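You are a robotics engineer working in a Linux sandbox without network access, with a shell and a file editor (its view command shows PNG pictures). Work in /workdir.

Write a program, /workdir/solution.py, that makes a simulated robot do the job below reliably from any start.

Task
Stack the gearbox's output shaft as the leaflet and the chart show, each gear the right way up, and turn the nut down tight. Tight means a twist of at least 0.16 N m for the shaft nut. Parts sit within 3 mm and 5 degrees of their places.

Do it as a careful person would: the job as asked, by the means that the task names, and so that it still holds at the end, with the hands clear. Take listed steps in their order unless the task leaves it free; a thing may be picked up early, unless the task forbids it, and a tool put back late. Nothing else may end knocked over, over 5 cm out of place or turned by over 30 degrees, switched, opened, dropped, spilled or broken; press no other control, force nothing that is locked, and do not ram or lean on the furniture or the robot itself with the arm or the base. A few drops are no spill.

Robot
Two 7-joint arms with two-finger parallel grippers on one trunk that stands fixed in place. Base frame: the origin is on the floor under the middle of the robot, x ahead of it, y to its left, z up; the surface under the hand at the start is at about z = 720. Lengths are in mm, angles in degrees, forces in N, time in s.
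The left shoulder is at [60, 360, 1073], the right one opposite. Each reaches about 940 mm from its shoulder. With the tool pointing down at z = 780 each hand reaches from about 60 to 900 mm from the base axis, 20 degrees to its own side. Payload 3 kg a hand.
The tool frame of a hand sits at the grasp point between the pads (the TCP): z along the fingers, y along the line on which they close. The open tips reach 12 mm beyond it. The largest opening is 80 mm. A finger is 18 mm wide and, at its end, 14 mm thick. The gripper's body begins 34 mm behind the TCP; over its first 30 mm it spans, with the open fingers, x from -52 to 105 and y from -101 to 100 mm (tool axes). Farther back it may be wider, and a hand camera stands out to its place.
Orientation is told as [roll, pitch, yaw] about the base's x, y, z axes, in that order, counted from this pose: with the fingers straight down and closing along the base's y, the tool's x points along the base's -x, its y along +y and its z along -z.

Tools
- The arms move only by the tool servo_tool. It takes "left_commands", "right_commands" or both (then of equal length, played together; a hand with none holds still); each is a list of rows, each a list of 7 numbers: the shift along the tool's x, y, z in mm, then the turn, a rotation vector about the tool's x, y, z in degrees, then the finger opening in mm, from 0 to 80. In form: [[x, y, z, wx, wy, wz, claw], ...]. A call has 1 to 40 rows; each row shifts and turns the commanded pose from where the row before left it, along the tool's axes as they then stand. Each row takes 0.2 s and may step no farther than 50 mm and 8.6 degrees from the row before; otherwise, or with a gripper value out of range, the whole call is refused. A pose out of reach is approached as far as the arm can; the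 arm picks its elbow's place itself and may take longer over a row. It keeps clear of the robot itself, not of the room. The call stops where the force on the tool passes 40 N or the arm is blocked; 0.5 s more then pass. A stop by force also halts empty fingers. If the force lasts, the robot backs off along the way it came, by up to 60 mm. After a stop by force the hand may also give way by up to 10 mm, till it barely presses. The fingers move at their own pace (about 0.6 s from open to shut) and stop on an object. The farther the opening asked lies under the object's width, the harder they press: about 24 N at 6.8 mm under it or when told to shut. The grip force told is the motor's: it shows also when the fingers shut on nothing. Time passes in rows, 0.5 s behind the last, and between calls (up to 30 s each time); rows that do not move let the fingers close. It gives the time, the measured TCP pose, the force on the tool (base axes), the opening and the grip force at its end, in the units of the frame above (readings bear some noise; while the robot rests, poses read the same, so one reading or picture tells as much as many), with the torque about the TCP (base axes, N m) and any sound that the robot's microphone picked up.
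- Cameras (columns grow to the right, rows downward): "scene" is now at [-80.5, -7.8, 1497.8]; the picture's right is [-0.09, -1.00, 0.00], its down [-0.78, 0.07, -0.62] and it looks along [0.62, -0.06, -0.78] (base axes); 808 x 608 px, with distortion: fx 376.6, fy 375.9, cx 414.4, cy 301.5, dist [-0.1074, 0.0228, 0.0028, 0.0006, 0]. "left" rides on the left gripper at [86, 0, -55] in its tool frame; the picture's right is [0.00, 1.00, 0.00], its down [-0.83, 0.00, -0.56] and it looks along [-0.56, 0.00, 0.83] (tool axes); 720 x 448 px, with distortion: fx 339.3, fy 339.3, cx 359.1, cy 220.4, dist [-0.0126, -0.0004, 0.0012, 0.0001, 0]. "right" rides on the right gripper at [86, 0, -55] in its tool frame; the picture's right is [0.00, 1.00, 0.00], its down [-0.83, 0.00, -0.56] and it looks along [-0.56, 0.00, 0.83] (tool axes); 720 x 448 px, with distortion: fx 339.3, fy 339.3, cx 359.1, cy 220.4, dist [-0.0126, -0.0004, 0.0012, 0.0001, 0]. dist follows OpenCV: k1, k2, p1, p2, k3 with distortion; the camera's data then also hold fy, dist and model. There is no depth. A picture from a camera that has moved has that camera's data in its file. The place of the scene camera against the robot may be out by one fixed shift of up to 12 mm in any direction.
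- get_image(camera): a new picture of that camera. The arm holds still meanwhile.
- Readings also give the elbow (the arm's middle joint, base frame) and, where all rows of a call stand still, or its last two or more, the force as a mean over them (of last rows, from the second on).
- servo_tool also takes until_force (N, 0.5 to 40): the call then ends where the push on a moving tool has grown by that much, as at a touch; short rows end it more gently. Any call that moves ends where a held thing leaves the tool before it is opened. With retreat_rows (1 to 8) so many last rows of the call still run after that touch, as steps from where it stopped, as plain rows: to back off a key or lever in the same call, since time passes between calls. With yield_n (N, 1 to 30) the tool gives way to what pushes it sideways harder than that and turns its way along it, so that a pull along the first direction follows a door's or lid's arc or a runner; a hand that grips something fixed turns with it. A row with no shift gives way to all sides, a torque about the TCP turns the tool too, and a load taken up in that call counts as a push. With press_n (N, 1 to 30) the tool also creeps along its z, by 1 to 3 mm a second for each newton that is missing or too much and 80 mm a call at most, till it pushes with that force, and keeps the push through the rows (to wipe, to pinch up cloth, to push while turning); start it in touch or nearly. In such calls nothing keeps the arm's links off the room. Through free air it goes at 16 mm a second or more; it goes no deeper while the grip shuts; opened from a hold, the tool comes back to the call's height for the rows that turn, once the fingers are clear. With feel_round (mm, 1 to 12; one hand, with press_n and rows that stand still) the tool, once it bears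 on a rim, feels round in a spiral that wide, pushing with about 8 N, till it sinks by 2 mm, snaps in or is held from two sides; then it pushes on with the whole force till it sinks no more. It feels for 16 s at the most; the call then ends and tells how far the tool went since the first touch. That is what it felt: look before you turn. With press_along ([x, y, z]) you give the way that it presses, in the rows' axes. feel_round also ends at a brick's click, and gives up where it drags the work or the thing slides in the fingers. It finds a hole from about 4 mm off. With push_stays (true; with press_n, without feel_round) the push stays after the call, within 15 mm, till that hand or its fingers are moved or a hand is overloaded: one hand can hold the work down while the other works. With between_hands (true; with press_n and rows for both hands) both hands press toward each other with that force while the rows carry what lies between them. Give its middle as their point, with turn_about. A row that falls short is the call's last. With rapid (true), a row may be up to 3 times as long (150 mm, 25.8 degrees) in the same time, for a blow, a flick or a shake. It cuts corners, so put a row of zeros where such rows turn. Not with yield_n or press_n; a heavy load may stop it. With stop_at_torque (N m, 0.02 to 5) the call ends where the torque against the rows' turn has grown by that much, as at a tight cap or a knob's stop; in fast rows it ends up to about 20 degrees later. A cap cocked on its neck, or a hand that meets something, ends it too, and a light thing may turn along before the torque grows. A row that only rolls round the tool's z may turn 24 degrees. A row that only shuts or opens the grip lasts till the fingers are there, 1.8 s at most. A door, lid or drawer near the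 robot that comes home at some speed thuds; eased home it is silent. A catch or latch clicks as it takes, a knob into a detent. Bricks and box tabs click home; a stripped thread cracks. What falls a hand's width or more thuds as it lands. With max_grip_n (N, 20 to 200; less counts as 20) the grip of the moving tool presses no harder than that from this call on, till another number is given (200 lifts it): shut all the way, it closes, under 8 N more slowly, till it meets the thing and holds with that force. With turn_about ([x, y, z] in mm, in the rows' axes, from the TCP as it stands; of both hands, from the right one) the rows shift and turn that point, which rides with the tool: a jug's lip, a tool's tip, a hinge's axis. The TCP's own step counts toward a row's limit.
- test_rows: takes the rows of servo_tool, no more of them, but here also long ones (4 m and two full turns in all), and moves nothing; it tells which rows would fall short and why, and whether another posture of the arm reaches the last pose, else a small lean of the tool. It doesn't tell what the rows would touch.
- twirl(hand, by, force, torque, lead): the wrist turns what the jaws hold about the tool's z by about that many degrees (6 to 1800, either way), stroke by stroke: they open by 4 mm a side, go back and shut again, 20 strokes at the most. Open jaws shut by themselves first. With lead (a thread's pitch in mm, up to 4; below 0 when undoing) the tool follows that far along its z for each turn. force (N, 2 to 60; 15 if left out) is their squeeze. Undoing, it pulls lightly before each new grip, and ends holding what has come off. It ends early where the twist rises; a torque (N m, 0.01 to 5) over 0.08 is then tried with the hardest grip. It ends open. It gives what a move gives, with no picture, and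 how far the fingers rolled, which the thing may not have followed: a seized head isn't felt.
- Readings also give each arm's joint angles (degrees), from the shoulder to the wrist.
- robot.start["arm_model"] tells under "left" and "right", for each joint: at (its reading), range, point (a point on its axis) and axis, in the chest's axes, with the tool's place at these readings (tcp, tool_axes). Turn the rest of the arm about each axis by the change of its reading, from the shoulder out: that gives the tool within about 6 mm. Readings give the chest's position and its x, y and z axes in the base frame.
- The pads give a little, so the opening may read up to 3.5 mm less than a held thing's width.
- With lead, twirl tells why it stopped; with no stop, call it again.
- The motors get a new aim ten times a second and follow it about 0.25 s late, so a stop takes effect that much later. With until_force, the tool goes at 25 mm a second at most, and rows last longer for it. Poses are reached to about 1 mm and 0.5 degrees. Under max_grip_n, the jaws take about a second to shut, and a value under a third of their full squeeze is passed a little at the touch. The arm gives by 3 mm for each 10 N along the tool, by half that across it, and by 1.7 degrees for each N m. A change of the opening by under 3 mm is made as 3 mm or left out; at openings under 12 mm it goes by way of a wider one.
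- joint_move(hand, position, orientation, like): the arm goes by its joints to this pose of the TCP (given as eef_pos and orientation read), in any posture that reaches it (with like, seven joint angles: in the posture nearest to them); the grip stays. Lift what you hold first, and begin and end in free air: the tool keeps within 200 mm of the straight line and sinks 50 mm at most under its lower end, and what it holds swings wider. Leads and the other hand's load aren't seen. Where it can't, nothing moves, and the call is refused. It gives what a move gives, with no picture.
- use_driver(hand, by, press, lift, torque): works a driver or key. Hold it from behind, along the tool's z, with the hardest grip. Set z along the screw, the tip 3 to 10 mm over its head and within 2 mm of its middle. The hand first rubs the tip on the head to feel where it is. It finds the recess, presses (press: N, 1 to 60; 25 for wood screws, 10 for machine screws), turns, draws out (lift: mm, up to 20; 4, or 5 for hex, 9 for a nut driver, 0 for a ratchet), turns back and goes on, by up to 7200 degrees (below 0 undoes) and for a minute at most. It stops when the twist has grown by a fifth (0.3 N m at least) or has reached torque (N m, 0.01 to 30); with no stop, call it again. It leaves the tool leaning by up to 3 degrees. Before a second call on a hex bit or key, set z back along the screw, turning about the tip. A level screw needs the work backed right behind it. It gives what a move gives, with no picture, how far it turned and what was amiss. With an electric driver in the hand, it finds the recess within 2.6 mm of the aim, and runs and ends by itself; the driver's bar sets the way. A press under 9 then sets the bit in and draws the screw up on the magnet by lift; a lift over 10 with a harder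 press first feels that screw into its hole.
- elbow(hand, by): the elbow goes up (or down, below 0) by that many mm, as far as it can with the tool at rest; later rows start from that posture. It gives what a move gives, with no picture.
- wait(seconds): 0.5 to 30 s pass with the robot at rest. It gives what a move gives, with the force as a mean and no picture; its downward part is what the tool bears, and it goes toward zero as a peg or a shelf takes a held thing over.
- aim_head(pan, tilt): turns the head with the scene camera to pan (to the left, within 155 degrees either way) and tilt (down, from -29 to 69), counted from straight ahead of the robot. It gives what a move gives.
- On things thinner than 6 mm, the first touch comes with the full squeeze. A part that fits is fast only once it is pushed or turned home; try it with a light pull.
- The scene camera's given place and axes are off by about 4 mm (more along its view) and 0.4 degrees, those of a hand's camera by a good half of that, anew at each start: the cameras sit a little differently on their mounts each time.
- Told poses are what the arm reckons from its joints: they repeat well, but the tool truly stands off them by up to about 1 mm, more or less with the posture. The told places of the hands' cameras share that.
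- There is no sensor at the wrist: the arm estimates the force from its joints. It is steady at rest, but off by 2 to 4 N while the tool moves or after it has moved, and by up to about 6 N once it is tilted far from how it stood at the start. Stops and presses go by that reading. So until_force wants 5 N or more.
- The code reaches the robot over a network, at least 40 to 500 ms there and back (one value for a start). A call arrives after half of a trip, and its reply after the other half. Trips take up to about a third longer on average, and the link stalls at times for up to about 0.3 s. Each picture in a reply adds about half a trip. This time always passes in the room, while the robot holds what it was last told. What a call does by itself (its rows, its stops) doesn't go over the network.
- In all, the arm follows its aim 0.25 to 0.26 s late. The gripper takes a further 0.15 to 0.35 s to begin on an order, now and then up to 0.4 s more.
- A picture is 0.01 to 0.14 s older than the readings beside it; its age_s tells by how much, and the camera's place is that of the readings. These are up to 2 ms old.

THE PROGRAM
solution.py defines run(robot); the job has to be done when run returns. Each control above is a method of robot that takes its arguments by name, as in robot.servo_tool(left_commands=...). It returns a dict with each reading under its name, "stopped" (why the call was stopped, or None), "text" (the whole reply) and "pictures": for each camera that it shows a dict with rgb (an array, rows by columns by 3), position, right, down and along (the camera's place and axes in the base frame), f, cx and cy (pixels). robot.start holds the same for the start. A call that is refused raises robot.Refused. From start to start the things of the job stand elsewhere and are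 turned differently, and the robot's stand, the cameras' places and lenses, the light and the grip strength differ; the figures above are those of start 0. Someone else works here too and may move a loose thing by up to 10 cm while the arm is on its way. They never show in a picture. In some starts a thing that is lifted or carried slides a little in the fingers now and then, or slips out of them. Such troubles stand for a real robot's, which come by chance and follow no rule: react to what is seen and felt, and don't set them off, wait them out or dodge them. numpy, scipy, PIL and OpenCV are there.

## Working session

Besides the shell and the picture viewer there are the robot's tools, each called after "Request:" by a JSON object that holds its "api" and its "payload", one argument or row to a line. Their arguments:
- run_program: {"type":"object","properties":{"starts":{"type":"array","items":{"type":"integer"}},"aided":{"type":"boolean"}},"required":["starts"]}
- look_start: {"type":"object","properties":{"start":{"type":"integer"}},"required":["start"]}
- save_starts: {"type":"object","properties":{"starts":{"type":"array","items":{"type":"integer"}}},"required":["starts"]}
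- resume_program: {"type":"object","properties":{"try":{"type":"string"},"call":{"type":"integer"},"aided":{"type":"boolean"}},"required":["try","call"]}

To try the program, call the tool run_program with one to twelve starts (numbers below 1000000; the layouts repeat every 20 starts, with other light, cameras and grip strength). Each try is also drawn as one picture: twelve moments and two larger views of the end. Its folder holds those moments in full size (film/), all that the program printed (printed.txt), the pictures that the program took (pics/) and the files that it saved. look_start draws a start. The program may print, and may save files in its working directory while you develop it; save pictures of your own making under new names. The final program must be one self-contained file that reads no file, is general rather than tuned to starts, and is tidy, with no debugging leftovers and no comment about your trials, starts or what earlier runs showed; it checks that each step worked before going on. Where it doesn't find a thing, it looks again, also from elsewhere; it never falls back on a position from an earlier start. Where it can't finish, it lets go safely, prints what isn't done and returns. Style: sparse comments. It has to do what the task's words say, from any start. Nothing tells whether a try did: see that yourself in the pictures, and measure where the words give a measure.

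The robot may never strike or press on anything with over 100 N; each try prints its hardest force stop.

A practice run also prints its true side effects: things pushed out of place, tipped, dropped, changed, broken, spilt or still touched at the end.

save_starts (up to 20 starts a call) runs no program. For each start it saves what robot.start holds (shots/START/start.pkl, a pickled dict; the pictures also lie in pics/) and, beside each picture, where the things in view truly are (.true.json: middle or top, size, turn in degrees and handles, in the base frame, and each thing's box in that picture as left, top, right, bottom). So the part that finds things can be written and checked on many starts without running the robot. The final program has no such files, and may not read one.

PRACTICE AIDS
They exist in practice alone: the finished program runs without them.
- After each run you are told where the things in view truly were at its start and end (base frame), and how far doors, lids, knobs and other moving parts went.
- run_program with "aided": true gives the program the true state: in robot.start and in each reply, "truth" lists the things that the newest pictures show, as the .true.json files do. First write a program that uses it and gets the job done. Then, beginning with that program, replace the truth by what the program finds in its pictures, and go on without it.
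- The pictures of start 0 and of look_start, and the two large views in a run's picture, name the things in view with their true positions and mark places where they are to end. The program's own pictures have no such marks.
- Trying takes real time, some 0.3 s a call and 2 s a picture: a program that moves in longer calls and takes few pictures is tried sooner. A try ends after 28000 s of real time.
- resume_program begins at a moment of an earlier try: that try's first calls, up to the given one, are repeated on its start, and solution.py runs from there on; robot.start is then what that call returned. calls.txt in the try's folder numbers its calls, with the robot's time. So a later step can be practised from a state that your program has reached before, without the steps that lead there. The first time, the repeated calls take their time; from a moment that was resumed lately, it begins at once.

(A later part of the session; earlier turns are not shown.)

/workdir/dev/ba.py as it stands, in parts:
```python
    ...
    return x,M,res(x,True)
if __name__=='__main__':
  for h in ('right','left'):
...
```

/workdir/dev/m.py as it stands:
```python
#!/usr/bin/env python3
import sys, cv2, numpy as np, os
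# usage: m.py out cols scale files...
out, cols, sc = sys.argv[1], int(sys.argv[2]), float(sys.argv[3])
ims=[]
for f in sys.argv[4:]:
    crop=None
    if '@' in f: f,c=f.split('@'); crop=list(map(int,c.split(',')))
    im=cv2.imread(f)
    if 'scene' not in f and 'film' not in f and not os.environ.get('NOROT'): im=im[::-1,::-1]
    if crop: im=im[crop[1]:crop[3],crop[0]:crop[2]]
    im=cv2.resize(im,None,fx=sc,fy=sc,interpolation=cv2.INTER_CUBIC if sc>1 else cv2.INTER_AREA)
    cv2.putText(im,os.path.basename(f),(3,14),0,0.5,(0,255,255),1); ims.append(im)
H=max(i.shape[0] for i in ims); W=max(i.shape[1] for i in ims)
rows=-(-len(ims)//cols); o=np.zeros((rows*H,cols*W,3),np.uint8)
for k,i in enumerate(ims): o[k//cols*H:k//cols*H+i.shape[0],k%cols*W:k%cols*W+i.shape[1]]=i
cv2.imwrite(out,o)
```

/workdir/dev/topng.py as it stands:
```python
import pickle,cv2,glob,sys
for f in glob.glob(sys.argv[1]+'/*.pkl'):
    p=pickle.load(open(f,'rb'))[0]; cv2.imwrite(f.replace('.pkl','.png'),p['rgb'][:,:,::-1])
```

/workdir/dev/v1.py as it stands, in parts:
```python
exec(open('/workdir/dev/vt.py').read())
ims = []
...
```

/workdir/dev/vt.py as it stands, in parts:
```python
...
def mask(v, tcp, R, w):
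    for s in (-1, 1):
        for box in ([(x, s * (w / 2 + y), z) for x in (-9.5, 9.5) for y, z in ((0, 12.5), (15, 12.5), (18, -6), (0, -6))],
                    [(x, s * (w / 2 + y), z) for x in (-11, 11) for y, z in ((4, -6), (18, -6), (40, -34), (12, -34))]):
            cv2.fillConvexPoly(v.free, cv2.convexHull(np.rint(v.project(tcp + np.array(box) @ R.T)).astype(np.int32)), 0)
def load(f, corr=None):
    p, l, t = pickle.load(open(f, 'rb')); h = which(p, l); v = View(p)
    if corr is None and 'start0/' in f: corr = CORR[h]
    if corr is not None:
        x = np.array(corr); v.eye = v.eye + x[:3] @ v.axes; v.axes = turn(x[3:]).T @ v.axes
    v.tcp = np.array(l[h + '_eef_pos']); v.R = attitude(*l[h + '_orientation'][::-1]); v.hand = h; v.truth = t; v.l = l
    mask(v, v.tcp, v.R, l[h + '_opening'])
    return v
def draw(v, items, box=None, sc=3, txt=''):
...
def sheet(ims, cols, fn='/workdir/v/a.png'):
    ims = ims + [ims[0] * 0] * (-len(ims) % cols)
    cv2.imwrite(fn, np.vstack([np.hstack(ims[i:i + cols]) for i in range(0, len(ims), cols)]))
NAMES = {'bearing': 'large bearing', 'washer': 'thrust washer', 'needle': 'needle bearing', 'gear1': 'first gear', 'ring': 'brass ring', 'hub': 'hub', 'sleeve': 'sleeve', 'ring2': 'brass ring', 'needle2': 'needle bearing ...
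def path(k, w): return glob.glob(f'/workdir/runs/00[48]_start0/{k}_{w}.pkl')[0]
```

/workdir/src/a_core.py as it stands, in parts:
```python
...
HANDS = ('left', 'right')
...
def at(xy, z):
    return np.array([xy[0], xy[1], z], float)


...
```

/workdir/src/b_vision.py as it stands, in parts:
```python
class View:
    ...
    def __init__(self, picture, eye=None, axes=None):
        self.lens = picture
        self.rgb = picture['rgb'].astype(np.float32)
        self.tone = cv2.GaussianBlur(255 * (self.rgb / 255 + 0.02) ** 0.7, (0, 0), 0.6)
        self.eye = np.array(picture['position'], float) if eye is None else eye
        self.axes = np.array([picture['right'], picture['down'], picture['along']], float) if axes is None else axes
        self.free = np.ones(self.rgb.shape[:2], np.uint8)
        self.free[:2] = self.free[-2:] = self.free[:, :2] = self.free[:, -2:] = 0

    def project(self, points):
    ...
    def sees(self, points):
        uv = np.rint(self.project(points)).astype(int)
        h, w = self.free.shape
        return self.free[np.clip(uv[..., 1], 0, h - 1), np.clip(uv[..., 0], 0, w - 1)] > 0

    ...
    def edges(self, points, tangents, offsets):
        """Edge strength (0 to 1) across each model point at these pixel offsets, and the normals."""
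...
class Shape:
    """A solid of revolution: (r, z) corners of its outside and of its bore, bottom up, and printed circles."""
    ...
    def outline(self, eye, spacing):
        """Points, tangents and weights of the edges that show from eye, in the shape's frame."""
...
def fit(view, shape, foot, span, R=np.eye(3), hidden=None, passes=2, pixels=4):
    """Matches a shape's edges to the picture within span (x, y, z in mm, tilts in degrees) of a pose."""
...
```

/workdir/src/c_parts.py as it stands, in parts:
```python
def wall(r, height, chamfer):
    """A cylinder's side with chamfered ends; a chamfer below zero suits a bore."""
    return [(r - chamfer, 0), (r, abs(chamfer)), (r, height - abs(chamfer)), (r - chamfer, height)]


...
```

View /workdir/v/a.png

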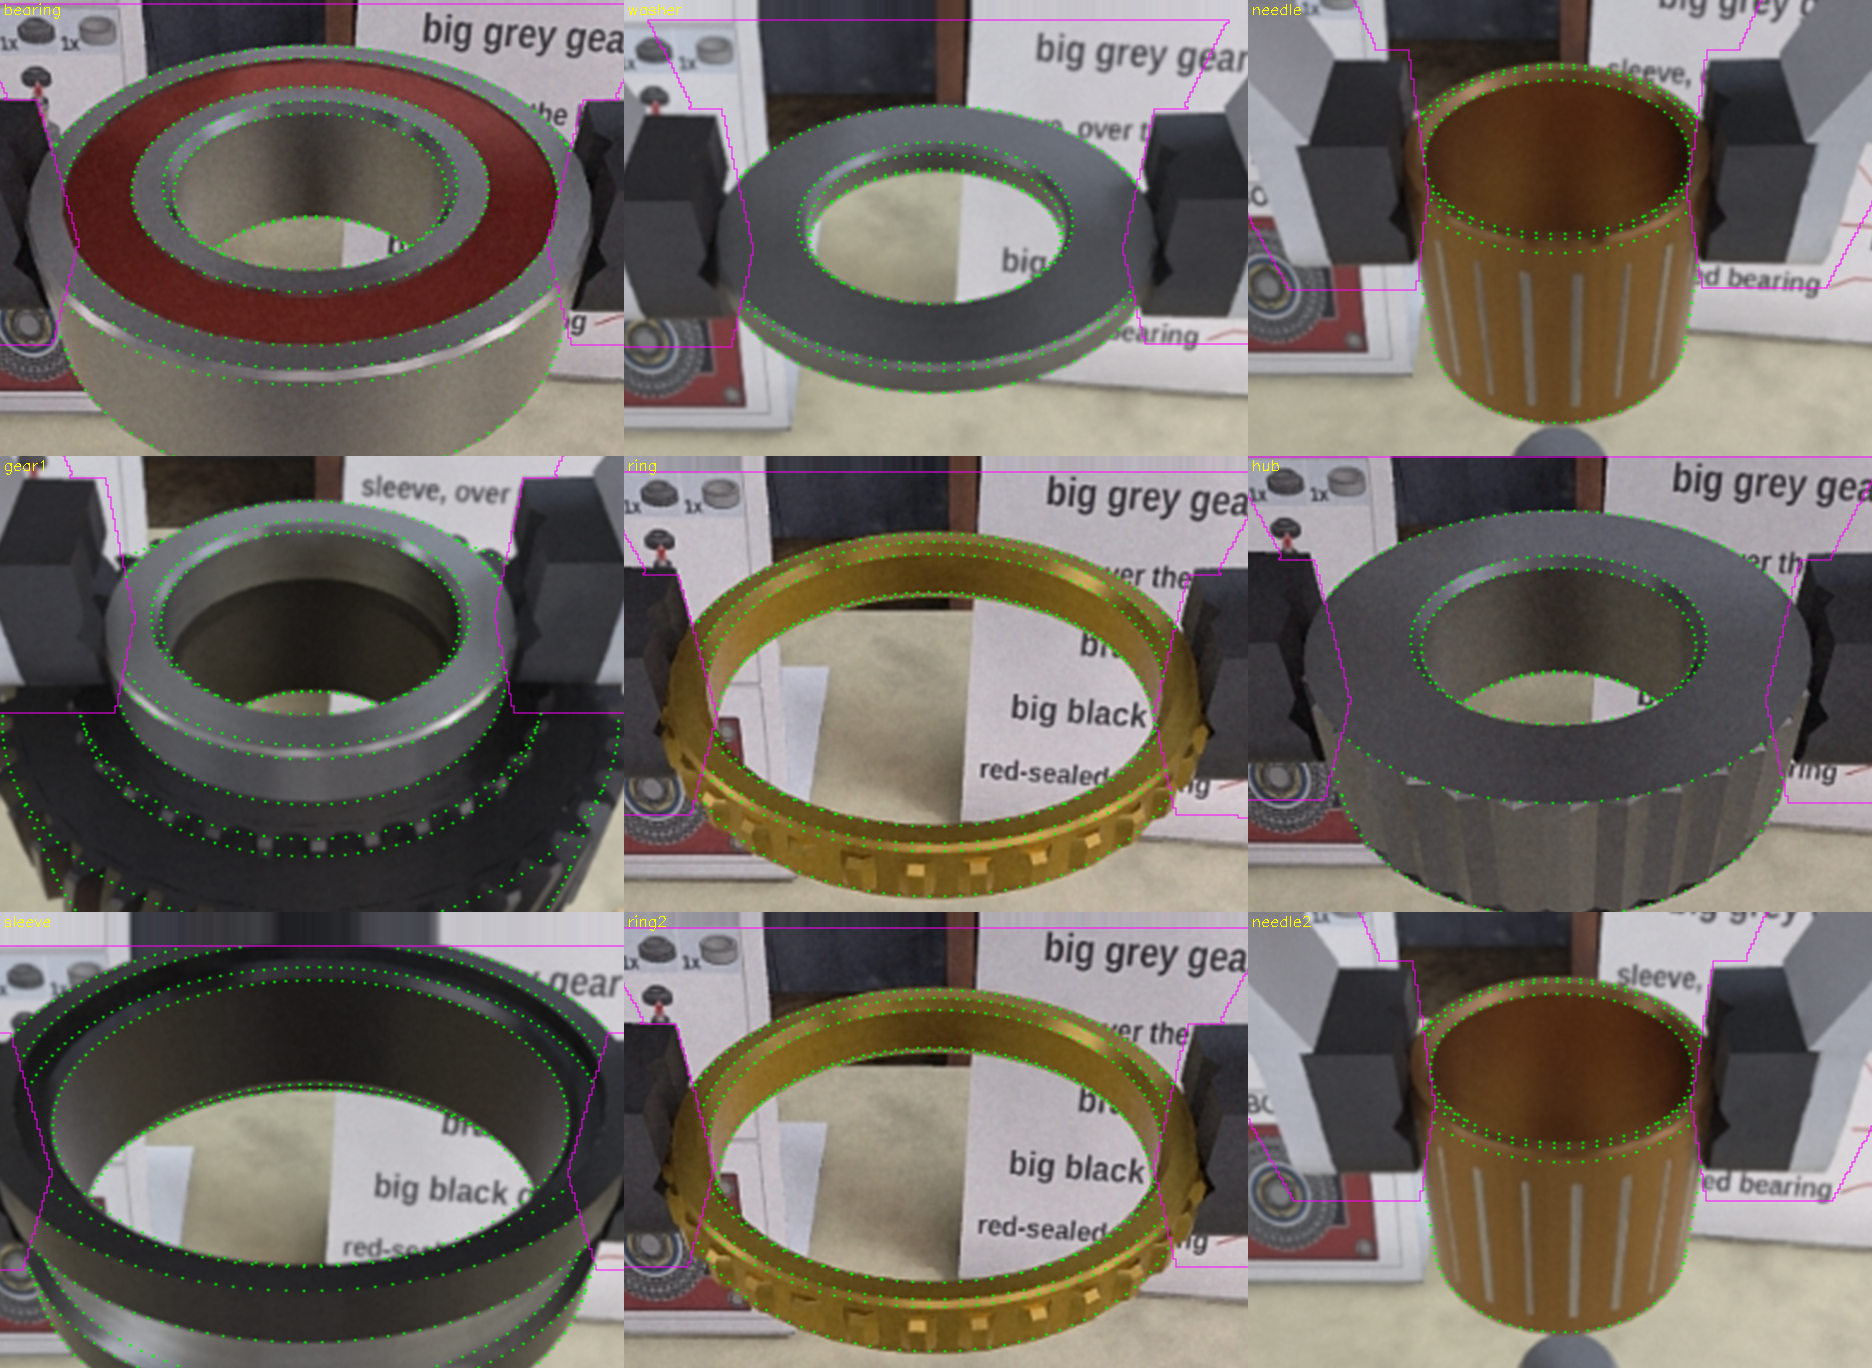

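```bash
cd /workdir; python3 - <<'EOF'
import re
s=open('dev/vt.py').read()
s=s.replace("for x in (-9.5, 9.5) for y, z in ((0, 12.5), (15, 12.5), (18, -6), (0, -6))","for x in (2, 9.5) for y, z in ((0.5, 11), (15, 11), (18, -8), (0.5, -8))")
open('dev/vt.py','w').write(s)
s=open('src/b_vision.py').read()
s=s.replace("self.tone = cv2.GaussianBlur(255 * (self.rgb / 255 + 0.02) ** 0.7, (0, 0), 0.6)","self.tone = cv2.GaussianBlur(self.rgb * 130 / np.median(self.rgb), (0, 0), 0.6)")
open('src/b_vision.py','w').write(s)
EOF
cat > dev/dims.py <<'EOF'
exec(open('/workdir/dev/vt.py').read())
from scipy.optimize import minimize
def gear(rt, zt, rb, h): return lambda p: Shape([(rt, 0), (rt, zt), (rb, zt), (rb, h - p[0]), (rb - p[0], h)], wall(p[1], h, -p[2]), rough=(rt,))
M = {
 'large bearing': (lambda p: Shape(wall(31, 16, p[0]), wall(p[1], 16, -p[2]), [(p[3], p[5]), (p[4], p[5])]), [1, 15.1, 1, 19.5, 27, 16]),
 'thrust washer': (lambda p: Shape(wall(26, 4, p[0]), wall(p[1], 4, -p[2])), [0.6, 15.2, 1]),
 'needle bearing': (lambda p: Shape(wall(18, p[3], p[0]), wall(p[1], p[3], -p[2])), [0.8, 15.2, 1, 29]),
 'first gear': (lambda p: Shape([(40, 0), (40, 18), (30, 18), (30, p[3]), (25, p[3]), (25, 29 - p[0]), (25 - p[0], 29)], wall(p[1], 29, -p[2]), [(p[1], p[4])], rough=(40, 30)), [1, 18.2, 1, 21, 21]),
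 'brass ring': (lambda p: Shape(wall(28.5, p[3], p[0]), wall(p[1], p[3], -p[2])), [0.5, 25.2, 1, 7]),
 'hub': (lambda p: Shape([(p[0], p[3]), (p[2], 16)], wall(15.3, 16, -p[1])), [27.5, 1, 27.4, 0]),
 'sleeve': (lambda p: Shape([(35, 0), (35, p[0]), (p[2], p[0]), (p[2], p[1]), (35, p[1]), (35, 20)], [(p[3] + p[6], 20 - p[5]), (p[3], 20 - p[5] + p[6]), (p[3], p[5] - p[6]), (p[3] + p[6], p[5]), (p[4], p[5]), (p[4], 20)]), [6, 14, 33, 28.2, 32, 18, 1]),
 'second gear': (lambda p: Shape([(25, 0), (25, 8), (30, 8), (30, 11), (36, 11), (36, p[3]), (25, p[3]), (25, 29 - p[0]), (25 - p[0], 29)], wall(p[1], 29, -p[2]), rough=(36, 30)), [0.6, 18.2, 1, 22]),
 'third gear': (gear(32, 13, 22, 21), [0.6, 13.2, 1]),
 'spacer': (lambda p: Shape(wall(18, 12, p[0]), wall(p[1], 12, -p[2])), [0.6, 13.2, 1]),
 'fourth gear': (gear(27, 12, 20, 20), [0.6, 13.2, 1]),
 'small bearing': (lambda p: Shape(wall(25, 14, p[0]), wall(p[1], 14, -p[2]), [(p[3], p[5]), (p[4], p[5])]), [1, 11.1, 1, 15.3, 21.2, 14]),
 'nut washer': (lambda p: Shape(wall(18, 3, p[0]), wall(p[1], 3, -p[2])), [0.5, 9.3, 0.5]),
}
def table_for(v, sh, f, make, p):
    eye = f.R.T @ (v.eye - f.foot); P, T, W = sh.outline(eye, 1.0); X = f.foot + P @ f.R.T; ok = v.sees(X); P, T, W, X = P[ok], T[ok], W[ok], X[ok]
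    C = np.array(sh.circles)[:, :2]; r = np.hypot(P[:, 0], P[:, 1]); line = T[:, 2] > 0.5
    idx = (abs(r[:, None] - C[:, 0]) + abs(P[:, 2:] - C[:, 1]) * np.where(line, 1e-4, 1)[:, None]).argmin(1)
    tab, n = v.edges(X, T @ f.R.T, np.arange(-8, 8.01, 0.25)); uv = v.project(X)
    moves = [*np.eye(3), *(np.cross(np.radians(a), X - f.foot) for a in np.eye(3)[:2])]
    for k in range(len(p)):
        q = np.array(p, float); q[k] += 0.01; d = ((np.array(make(q).circles)[:, :2] - C) / 0.01)[idx]
        moves.append(np.c_[P[:, :2] / r[:, None] * d[:, :1], d[:, 1]] @ f.R.T)
    return tab, np.stack([((v.project(X + 0.1 * m) - uv) * 10 * n).sum(1) for m in moves]) * 4, W
def solve(name, data):
    make, p = M[name]; p = np.array(p, float)
    for it in range(5):
        sh = make(p); F = [fit(v, sh, g, sp) for v, g, sp in data]; TT = [table_for(v, sh, f, make, p) for (v, _, _), f in zip(data, F)]
        tabs = [gaussian_filter1d(t[0], 2.5 if it < 2 else 1) for t in TT]; ders = [np.gradient(t, axis=1) for t in tabs]
        def obj(x):
            val = 3 * (x[:len(p)] ** 2).sum(); g = np.zeros(len(x)); g[:len(p)] = 6 * x[:len(p)]
            for k, (_, J, W) in enumerate(TT):
                o = len(p) + 5 * k; s = np.clip(np.r_[x[o:o + 5], x[:len(p)]] @ J + 32, 0, 63.99); i = s.astype(int); a = s - i; r = np.arange(len(i))
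                val -= (tabs[k][r, i] * (1 - a) + tabs[k][r, i + 1] * a) @ W; d = -J @ ((ders[k][r, i] * (1 - a) + ders[k][r, i + 1] * a) * W)
                g[o:o + 5] += d[:5]; g[:len(p)] += d[5:]
            return val, g
        x = minimize(obj, np.zeros(len(p) + 5 * len(data)), jac=True, method='L-BFGS-B').x; p = p + x[:len(p)]
        if 'bearing' in name and 'needle' not in name: p[5] = max(p[5], sh.height)
    sh = make(p); F = [fit(v, sh, g, sp) for v, g, sp in data]
    print(name.ljust(15), p, ' | ', *[(f.foot - d[1]) for f, d in zip(F, data)], round(np.mean([f.score for f in F]), 2))
    return sh, F
if __name__ == '__main__':
    ims = []
    for name in M:
        data = []
        for k, n in NAMES.items():
            if n != name: continue
            s = load(path(k, 'shut')); base = 733 if 'washer' in n or 'brass' in n else 720
            for v in (s, load(path(k, 'hover'))): data.append((v, v.tcp + [0, 0, base - s.tcp[2]], [5, 2, 4, 3, 3]))
            data.append((load(path(k, 'pre')), at(s.tcp, base), [4, 4, 3, 1, 1]))
        sh, F = solve(name, data); ims.append(draw(data[0][0], [(sh, F[0])], (260, 190), 1.8, name))
    sheet(ims, 4)
EOF
python3 dev/dims.py
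```

```text
large bearing   [ 0.62 15.27  1.   19.57 26.91 16.02]  |  [ 0.91 -0.1   1.03] [1.22 0.15 0.72] [-0.09  2.07  0.57] 0.63
thrust washer   [ 0.52 15.36  0.7 ]  |  [-0.46  0.34 -0.05] [1.18 0.45 0.14] [-0.47  0.19  0.34] [ 0.19 -1.15  1.19] [1.34 0.15 0.3 ] [ 1.52 -1.78  1.64] 0.51
needle bearing  [ 0.57 15.23  0.99 29.22]  |  [-0.32  0.72  0.36] [ 0.6  -0.01 -0.46] [-0.74  1.19  0.49] [-1.11 -0.55  0.28] [ 1.25  0.7  -0.56] [-2.11 -0.06 -0.69] 0.46
first gear      [ 0.52 18.29  0.85 21.71 21.13]  |  [0.48 0.3  0.17] [0.5  0.51 0.15] [-0.06  1.18 -0.56] 0.47
brass ring      [-0.01 24.84  1.1   7.12]  |  [-0.58  1.55  3.14] [-1.51 -0.17  3.  ] [-0.96 -1.89  3.62] [-0.02  0.56  3.13] [-0.87 -0.27  2.49] [-1.55 -2.7   3.63] 0.51
hub             [27.83  1.03 27.52  0.41]  |  [-0.1  -0.29  1.6 ] [ 0.3  -0.08  1.82] [0.23 0.24 1.17] 0.51
sleeve          [ 5.92 14.02 32.98 28.37 31.48 18.05  0.98]  |  [-0.28  0.66  0.61] [-0.24 -0.08  0.13] [-0.57  0.94  0.13] 0.44
second gear     [ 0.46 18.38  0.84 22.34]  |  [3.1  0.01 0.41] [3.05 0.16 0.06] [ 3.84  2.77 -0.32] 0.4
third gear      [ 0.47 13.31  0.82]  |  [ 1.07 -1.67  0.71] [1.64 0.54 0.77] [-0.43 -1.25  0.51] 0.37
spacer          [ 0.5  13.25  1.03]  |  [-0.12  0.17  0.12] [ 0.49  0.54 -2.53] [ 1.87 -1.18 -1.09] 0.41
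fourth gear     [ 0.49 13.26  0.85]  |  [-0.28 -0.77 -0.3 ] [ 1.03  0.65 -0.89] [ 0.22  1.56 -0.9 ] 0.35
small bearing   [ 0.66 11.27  1.03 15.59 20.87 14.02]  |  [2.58 0.39 0.74] [2.64 0.55 0.47] [4.53 1.36 0.58] 0.54
nut washer      [0.57 9.39 0.69]  |  [-1.47  1.83 -0.4 ] [ 3.01  0.88 -0.58] [-0.18  3.11 -1.53] 0.47
```

View /workdir/v/a.png

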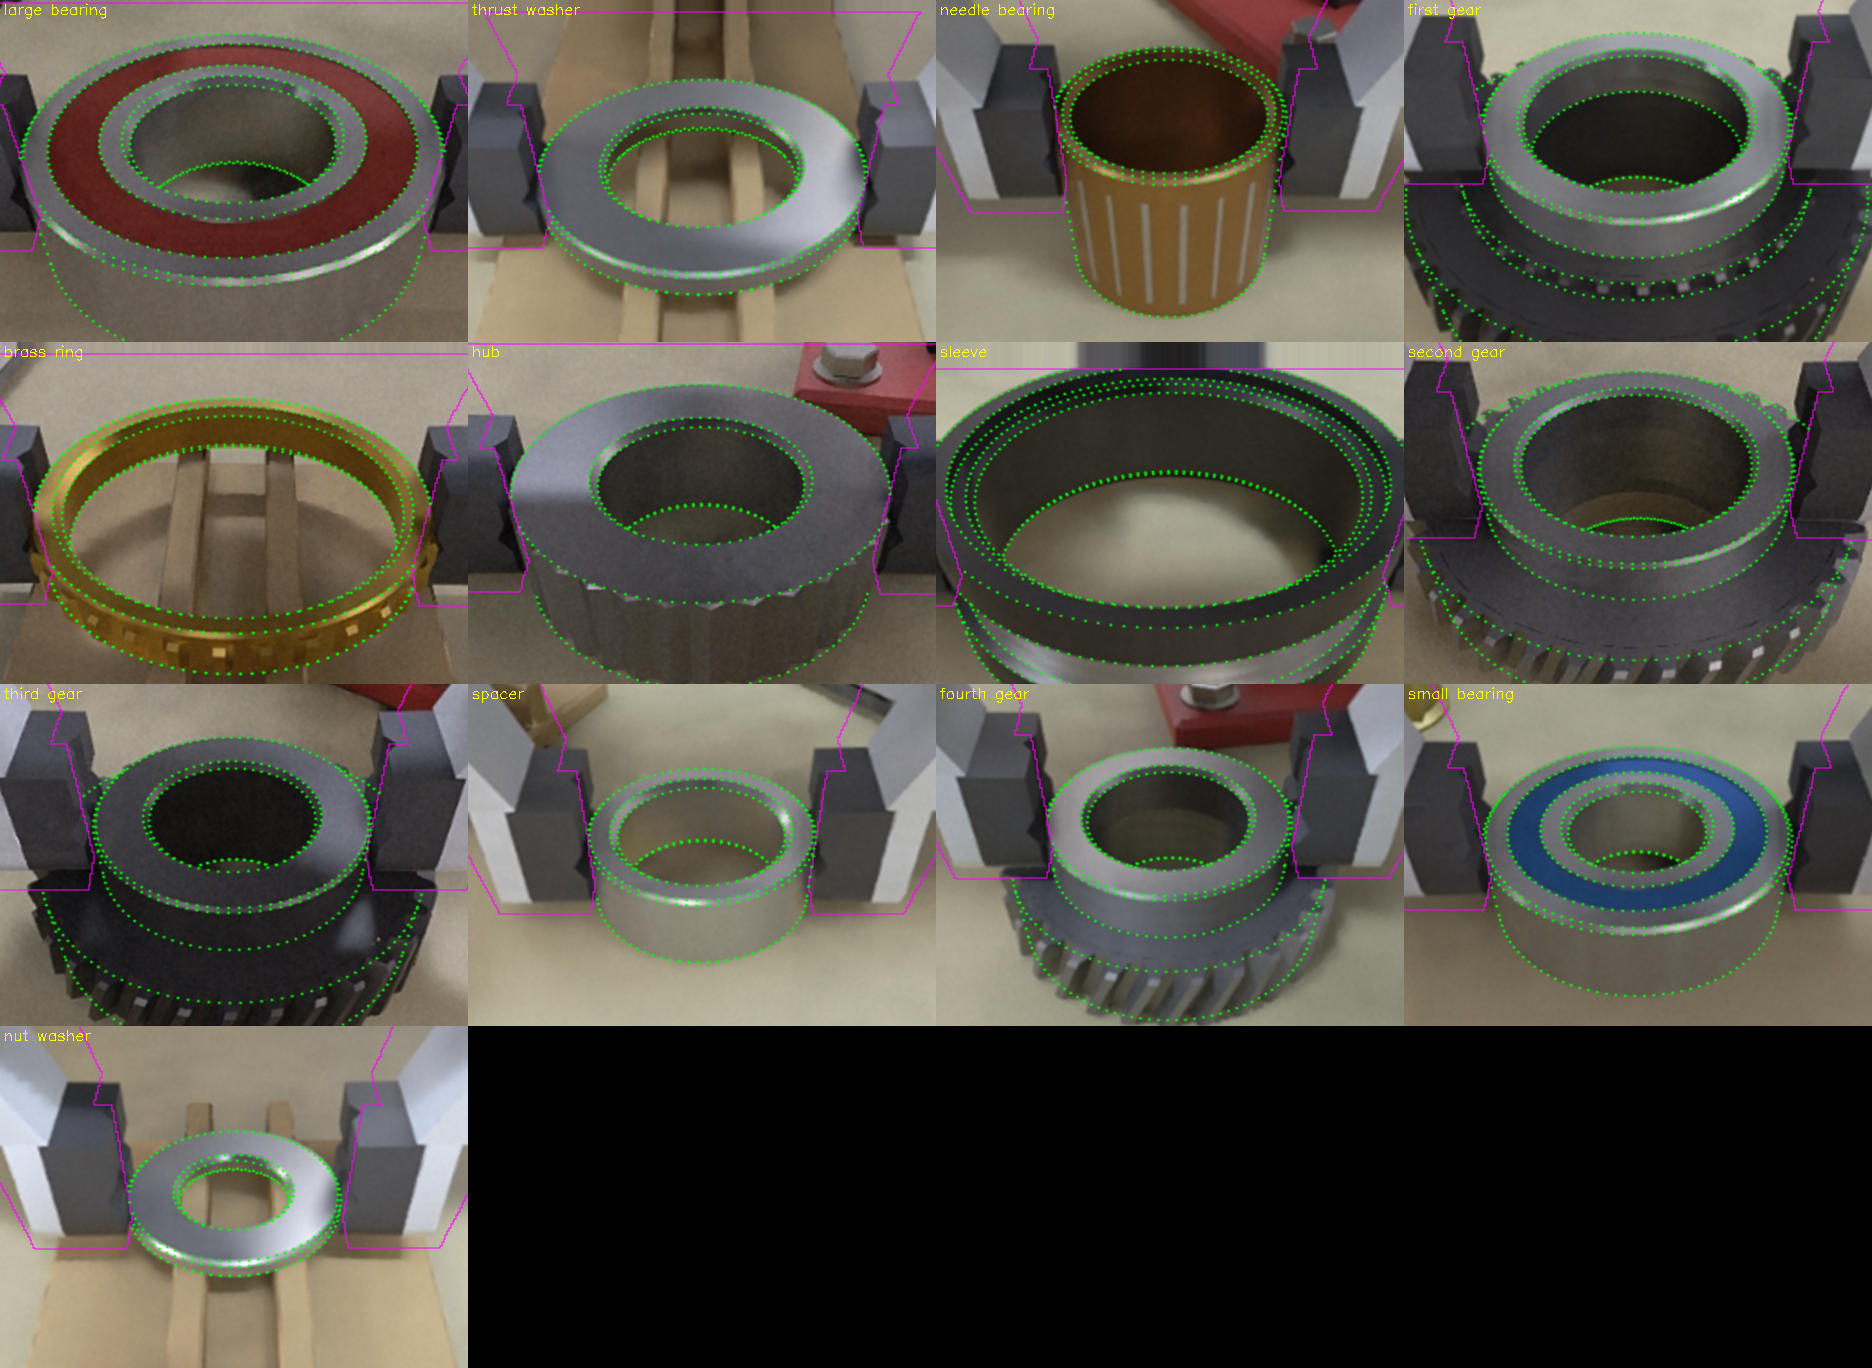

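```bash
cd /workdir; python3 dev/topng.py runs/003_start0; R=runs/003_start0; C=@270,60,450,448; dev/m.py v/a.png 5 2.2 $R/cal_right_{0,1,2,6}.png$C $R/cal_left_8.png$C runs/009_start{1,3,7,13,17}/top_left.png$C
```

```text
(no output)
```

View /workdir/v/a.png

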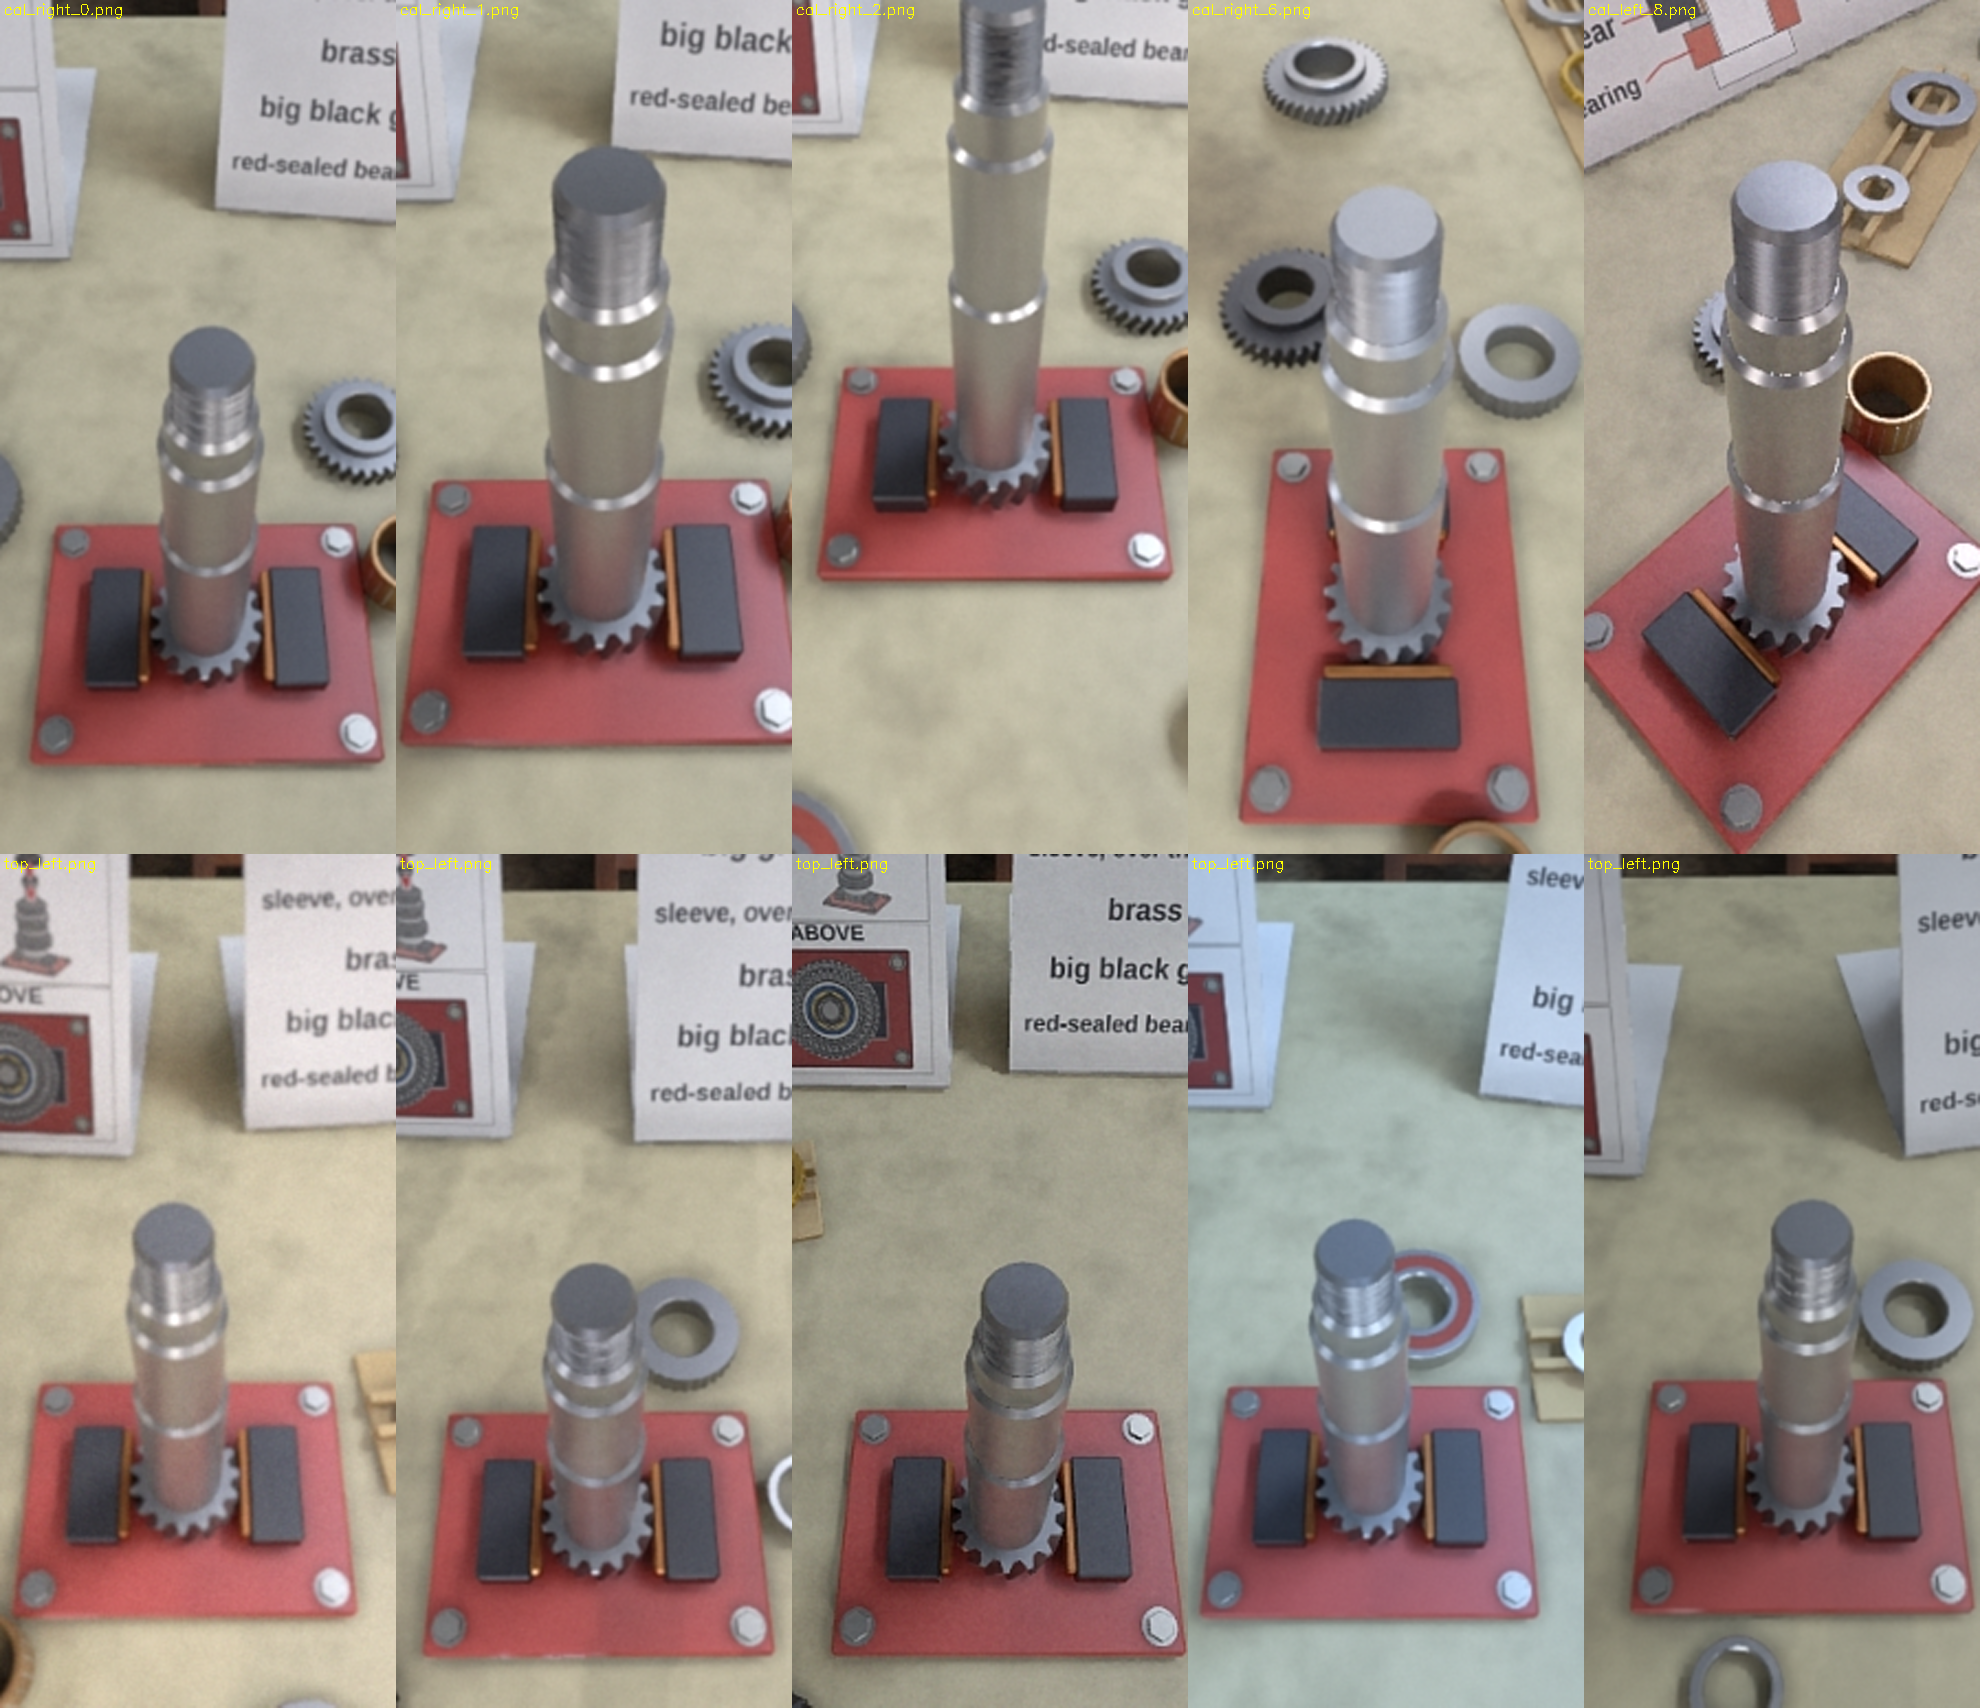

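```bash
cd /workdir; cat > dev/sh1.py <<'EOF'
__name__ = 'x'
exec(open('/workdir/dev/dims.py').read())
def make(p): return Shape([(15, 0), (15, p[0]), (13, p[1]), (13, p[2]), (11, p[3]), (11, p[4]), (p[6], p[5]), (p[6], p[7]), (p[8], 185)], [(0, 0), (0, 185)])
p = np.array([94, 96, 149, 151, 163, 165, 9, 183.5, 7.6])
V = {h: [load(f'/workdir/runs/003_start0/cal_{h}_{i}.pkl') for i in range(12)] for h in HANDS}
def solve2(p, data):
    for it in range(6):
        sh = make(p); F = [fit(v, sh, g, sp) for v, g, sp in data]; TT = [table_for(v, sh, f, make, p) for (v, _, _), f in zip(data, F)]
        tabs = [gaussian_filter1d(t[0], 4 if it < 2 else 1) for t in TT]; ders = [np.gradient(t, axis=1) for t in tabs]
        def obj(x):
            val = 3 * (x[:len(p)] ** 2).sum(); g = np.zeros(len(x)); g[:len(p)] = 6 * x[:len(p)]
            for k, (_, J, W) in enumerate(TT):
                o = len(p) + 5 * k; s = np.clip(np.r_[x[o:o + 5], x[:len(p)]] @ J + 32, 0, 63.99); i = s.astype(int); a = s - i; r = np.arange(len(i))
                val -= (tabs[k][r, i] * (1 - a) + tabs[k][r, i + 1] * a) @ W; d = -J @ ((ders[k][r, i] * (1 - a) + ders[k][r, i + 1] * a) * W)
                g[o:o + 5] += d[:5]; g[:len(p)] += d[5:]
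                val += 300 * (x[o + 3:o + 5] ** 2).sum(); g[o + 3:o + 5] += 600 * x[o + 3:o + 5]
            return val, g
        x = minimize(obj, np.zeros(len(p) + 5 * len(data)), jac=True, method='L-BFGS-B').x; p = p + x[:len(p)]
        print(p, np.mean([f.score for f in F]).round(3))
    return p
if 1:
  for h in HANDS:
    q = solve2(p, [(v, [545, 0.5, 747.5], [3, 3, 2]) for v in V[h]])
    sh = make(q); ims = []
    for v in V[h]:
        f = fit(v, sh, [545, .5, 747.5], [3, 3, 3, 1, 1]); print(h, f.foot + 185 * f.R[:, 2], f.R[:2, 2] * 57.3, round(f.score, 2), v.tcp, v.l[h + '_orientation'][2])
        ims.append(draw(v, [(sh, f)], (110, 330), 3))
  sheet(ims[:6], 6)
EOF
python3 dev/sh1.py
```

```text
[ 94.99  97.13 148.72 150.75 162.83 164.56   9.01 183.02   7.78] 0.447
[ 94.99  97.13 148.72 150.75 162.83 164.56   9.01 183.02   7.78] 0.472
[ 94.99  97.13 148.72 150.75 162.83 164.56   9.01 183.02   7.78] 0.472
[ 94.99  97.13 148.72 150.75 162.83 164.56   9.01 183.02   7.78] 0.472
[ 94.99  97.13 148.72 150.75 162.83 164.56   9.01 183.02   7.78] 0.472
[ 94.99  97.13 148.72 150.75 162.83 164.56   9.01 183.02   7.78] 0.472
left [545.78  -0.51 932.9 ] [0.04 0.09] 0.47 [ 543.5    4.7 1000.5] 0.0
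left [545.73  -0.48 933.36] [0.05 0.16] 0.48 [544.3   3.  954.2] 0.0
left [547.16  -0.51 932.78] [0.28 0.14] 0.45 [484.3   4.2 960.3] 0.0
left [546.95  -1.73 931.63] [ 0.4  -0.09] 0.48 [523.2  64.4 980.1] 0.0
left [545.56   0.   933.3 ] [-0.03  0.09] 0.44 [524.2 -56.2 980. ] 0.0
left [545.25  -0.04 933.64] [-0.12  0.11] 0.46 [544.3   4.2 959.4] 45.0
left [545.19   0.57 932.61] [-0.08  0.18] 0.52 [544.    3.7 960.5] 89.9
left [545.25   1.28 932.27] [-0.06  0.3 ] 0.49 [544.  -45.9 980.2] 89.9
left [546.03  -1.47 932.38] [ 0.22 -0.05] 0.49 [544.3   3.4 959.9] -44.7
left [544.89  -1.67 932.54] [ 0.01 -0.16] 0.47 [543.4   4.2 959.2] -90.2
left [544.72  -2.32 932.34] [-0.02 -0.19] 0.46 [544.4  54.5 979.8] -90.2
left [545.8   -0.46 933.22] [0.07 0.13] 0.47 [543.6   3.4 955.4] 0.2
[ 94.74  97.12 148.54 150.77 162.69 164.55   9.01 183.04   7.77] 0.405
[ 94.74  97.12 148.54 150.77 162.69 164.55   9.01 183.04   7.77] 0.422
[ 94.74  97.12 148.54 150.77 162.69 164.55   9.01 183.04   7.77] 0.422
[ 94.74  97.12 148.54 150.77 162.69 164.55   9.01 183.04   7.77] 0.422
[ 94.74  97.12 148.54 150.77 162.69 164.55   9.01 183.04   7.77] 0.422
[ 94.74  97.12 148.54 150.77 162.69 164.55   9.01 183.04   7.77] 0.422
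right [545.25   1.26 931.85] [-0.1   0.13] 0.43 [ 544.9    4.  1000.5] 0.0
right [545.24   1.05 931.54] [-0.01  0.09] 0.44 [544.3   3.5 955.1] 0.0
right [545.91   1.25 931.7 ] [0.02 0.12] 0.41 [484.1   4.2 959. ] -0.1
right [545.03   0.92 932.22] [-0.17  0.24] 0.45 [524.   64.  980.7] 0.0
right [546.05   1.72 931.16] [0.1  0.19] 0.41 [524.5 -55.6 980.1] -0.1
right [544.35   1.07 932.05] [-0.24 -0.04] 0.4 [543.2   3.5 960.2] 45.4
right [544.23   1.2  931.62] [-0.14 -0.04] 0.44 [543.9   4.3 959.6] 90.0
right [544.43   0.81 932.34] [-0.2  -0.09] 0.4 [544.2 -46.4 980.1] 90.1
right [545.43   0.97 931.92] [0.01 0.18] 0.44 [543.9   4.7 959.4] -45.2
right [545.52  -1.09 930.96] [ 0.1  -0.23] 0.41 [544.4   3.8 960.1] -90.1
right [545.61  -1.12 931.58] [0.07 0.06] 0.43 [544.   53.9 979.7] -90.1
right [545.42   1.01 931.96] [-0.16  0.15] 0.44 [543.6   4.1 954.7] 0.2
```

View /workdir/v/a.png

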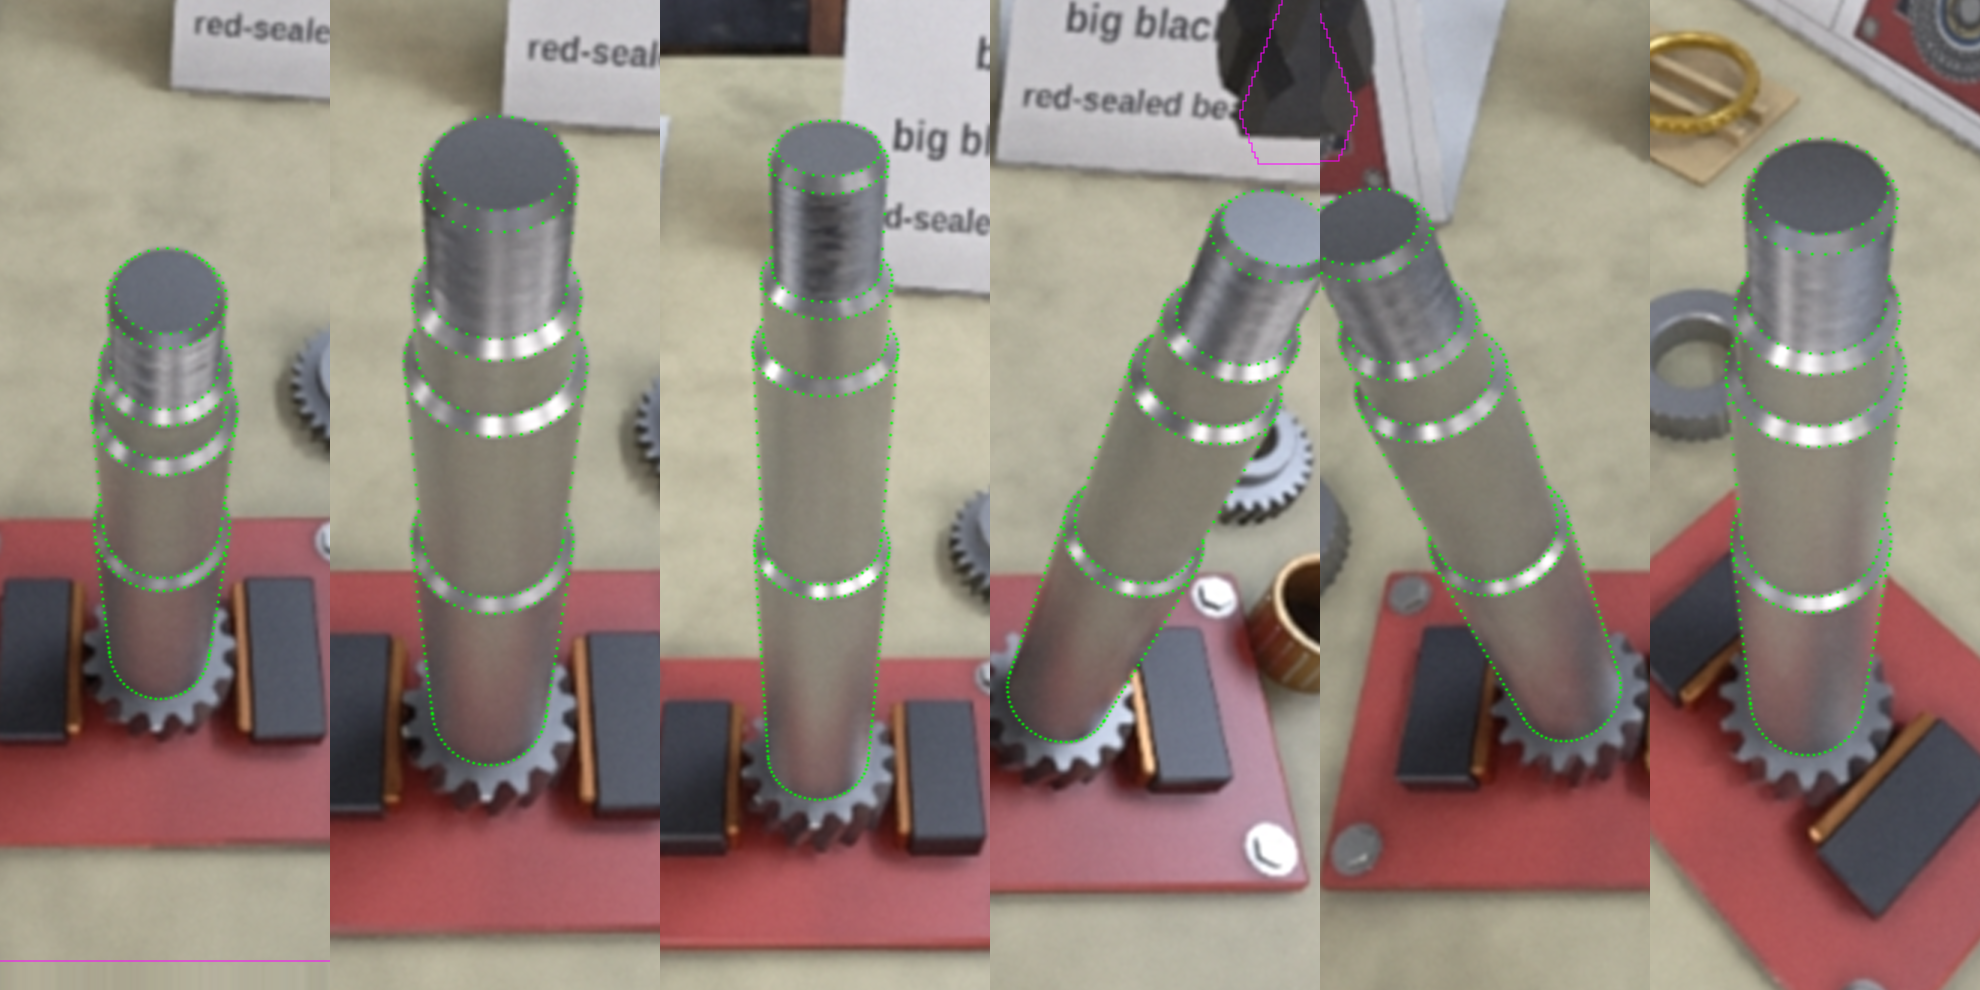

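```bash
cd /workdir; cat > dev/d2.py <<'EOF'
__name__ = 'x'
exec(open('/workdir/dev/dims.py').read())
M['brass ring'] = (lambda p: Shape(wall(29.5, p[3], p[0]), [(p[4]+1,0),(p[4],1),(p[1],p[3]-p[2]),(p[1]+p[2],p[3])]), [0.5, 25.7, 1, 7.4, 25.7])
M['nut'] = (lambda p: Shape([(p[0], 0), (p[0], p[1]), (14.2, p[1]), (14.2, 11), (p[2], 13)], [(p[3], 0), (p[3], 12), (p[4], 13)], rough=(14.2,)), [15, 1.5, 12.5, 9, 9.8])
ims = []
for name in ('brass ring', 'nut'):
    data = []
    for k, n in NAMES.items():
        if n != name: continue
        s = load(path(k, 'shut')); base = 733 if 'washer' in n or 'brass' in n else 720
        for v in (s, load(path(k, 'hover'))): data.append((v, v.tcp + [0, 0, base - s.tcp[2]], [5, 2, 4 if n != 'nut' else 0.3, 3, 3]))
        data.append((load(path(k, 'pre')), at(s.tcp, base), [4, 4, 3 if n != 'nut' else 0.3, 1, 1]))
    sh, F = solve(name, data)
    if name == 'nut':
        for i in range(3):
            ims.append(draw(data[i][0], [(sh, F[i])], (130, 130), 5, name))
        for i in range(3):
            v = data[i][0]; v.rgb = 255 * (v.rgb / 255) ** 0.6; ims.append(draw(v, [(Shape([(0.1, 0), (0.1, 13)], [(0, 0), (0, 13)]), F[i])], (130, 130), 5, name))
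sheet(ims, 3)
EOF
python3 dev/d2.py
```

```text
brass ring      [ 0.53 25.27  1.12  7.24 25.42]  |  [-0.26 -0.19  1.95] [ 0.05 -0.19  1.93] [ 0.24 -1.69  1.82] [ 0.27 -1.    2.01] [ 0.98 -0.26  1.22] [-0.93 -2.72  2.52] 0.52
nut             [14.57  0.05 13.58 10.92  9.61]  |  [0.05 0.56 0.53] [-1.16  0.08  0.64] [ 1.68  3.31 -0.51] 0.34
```

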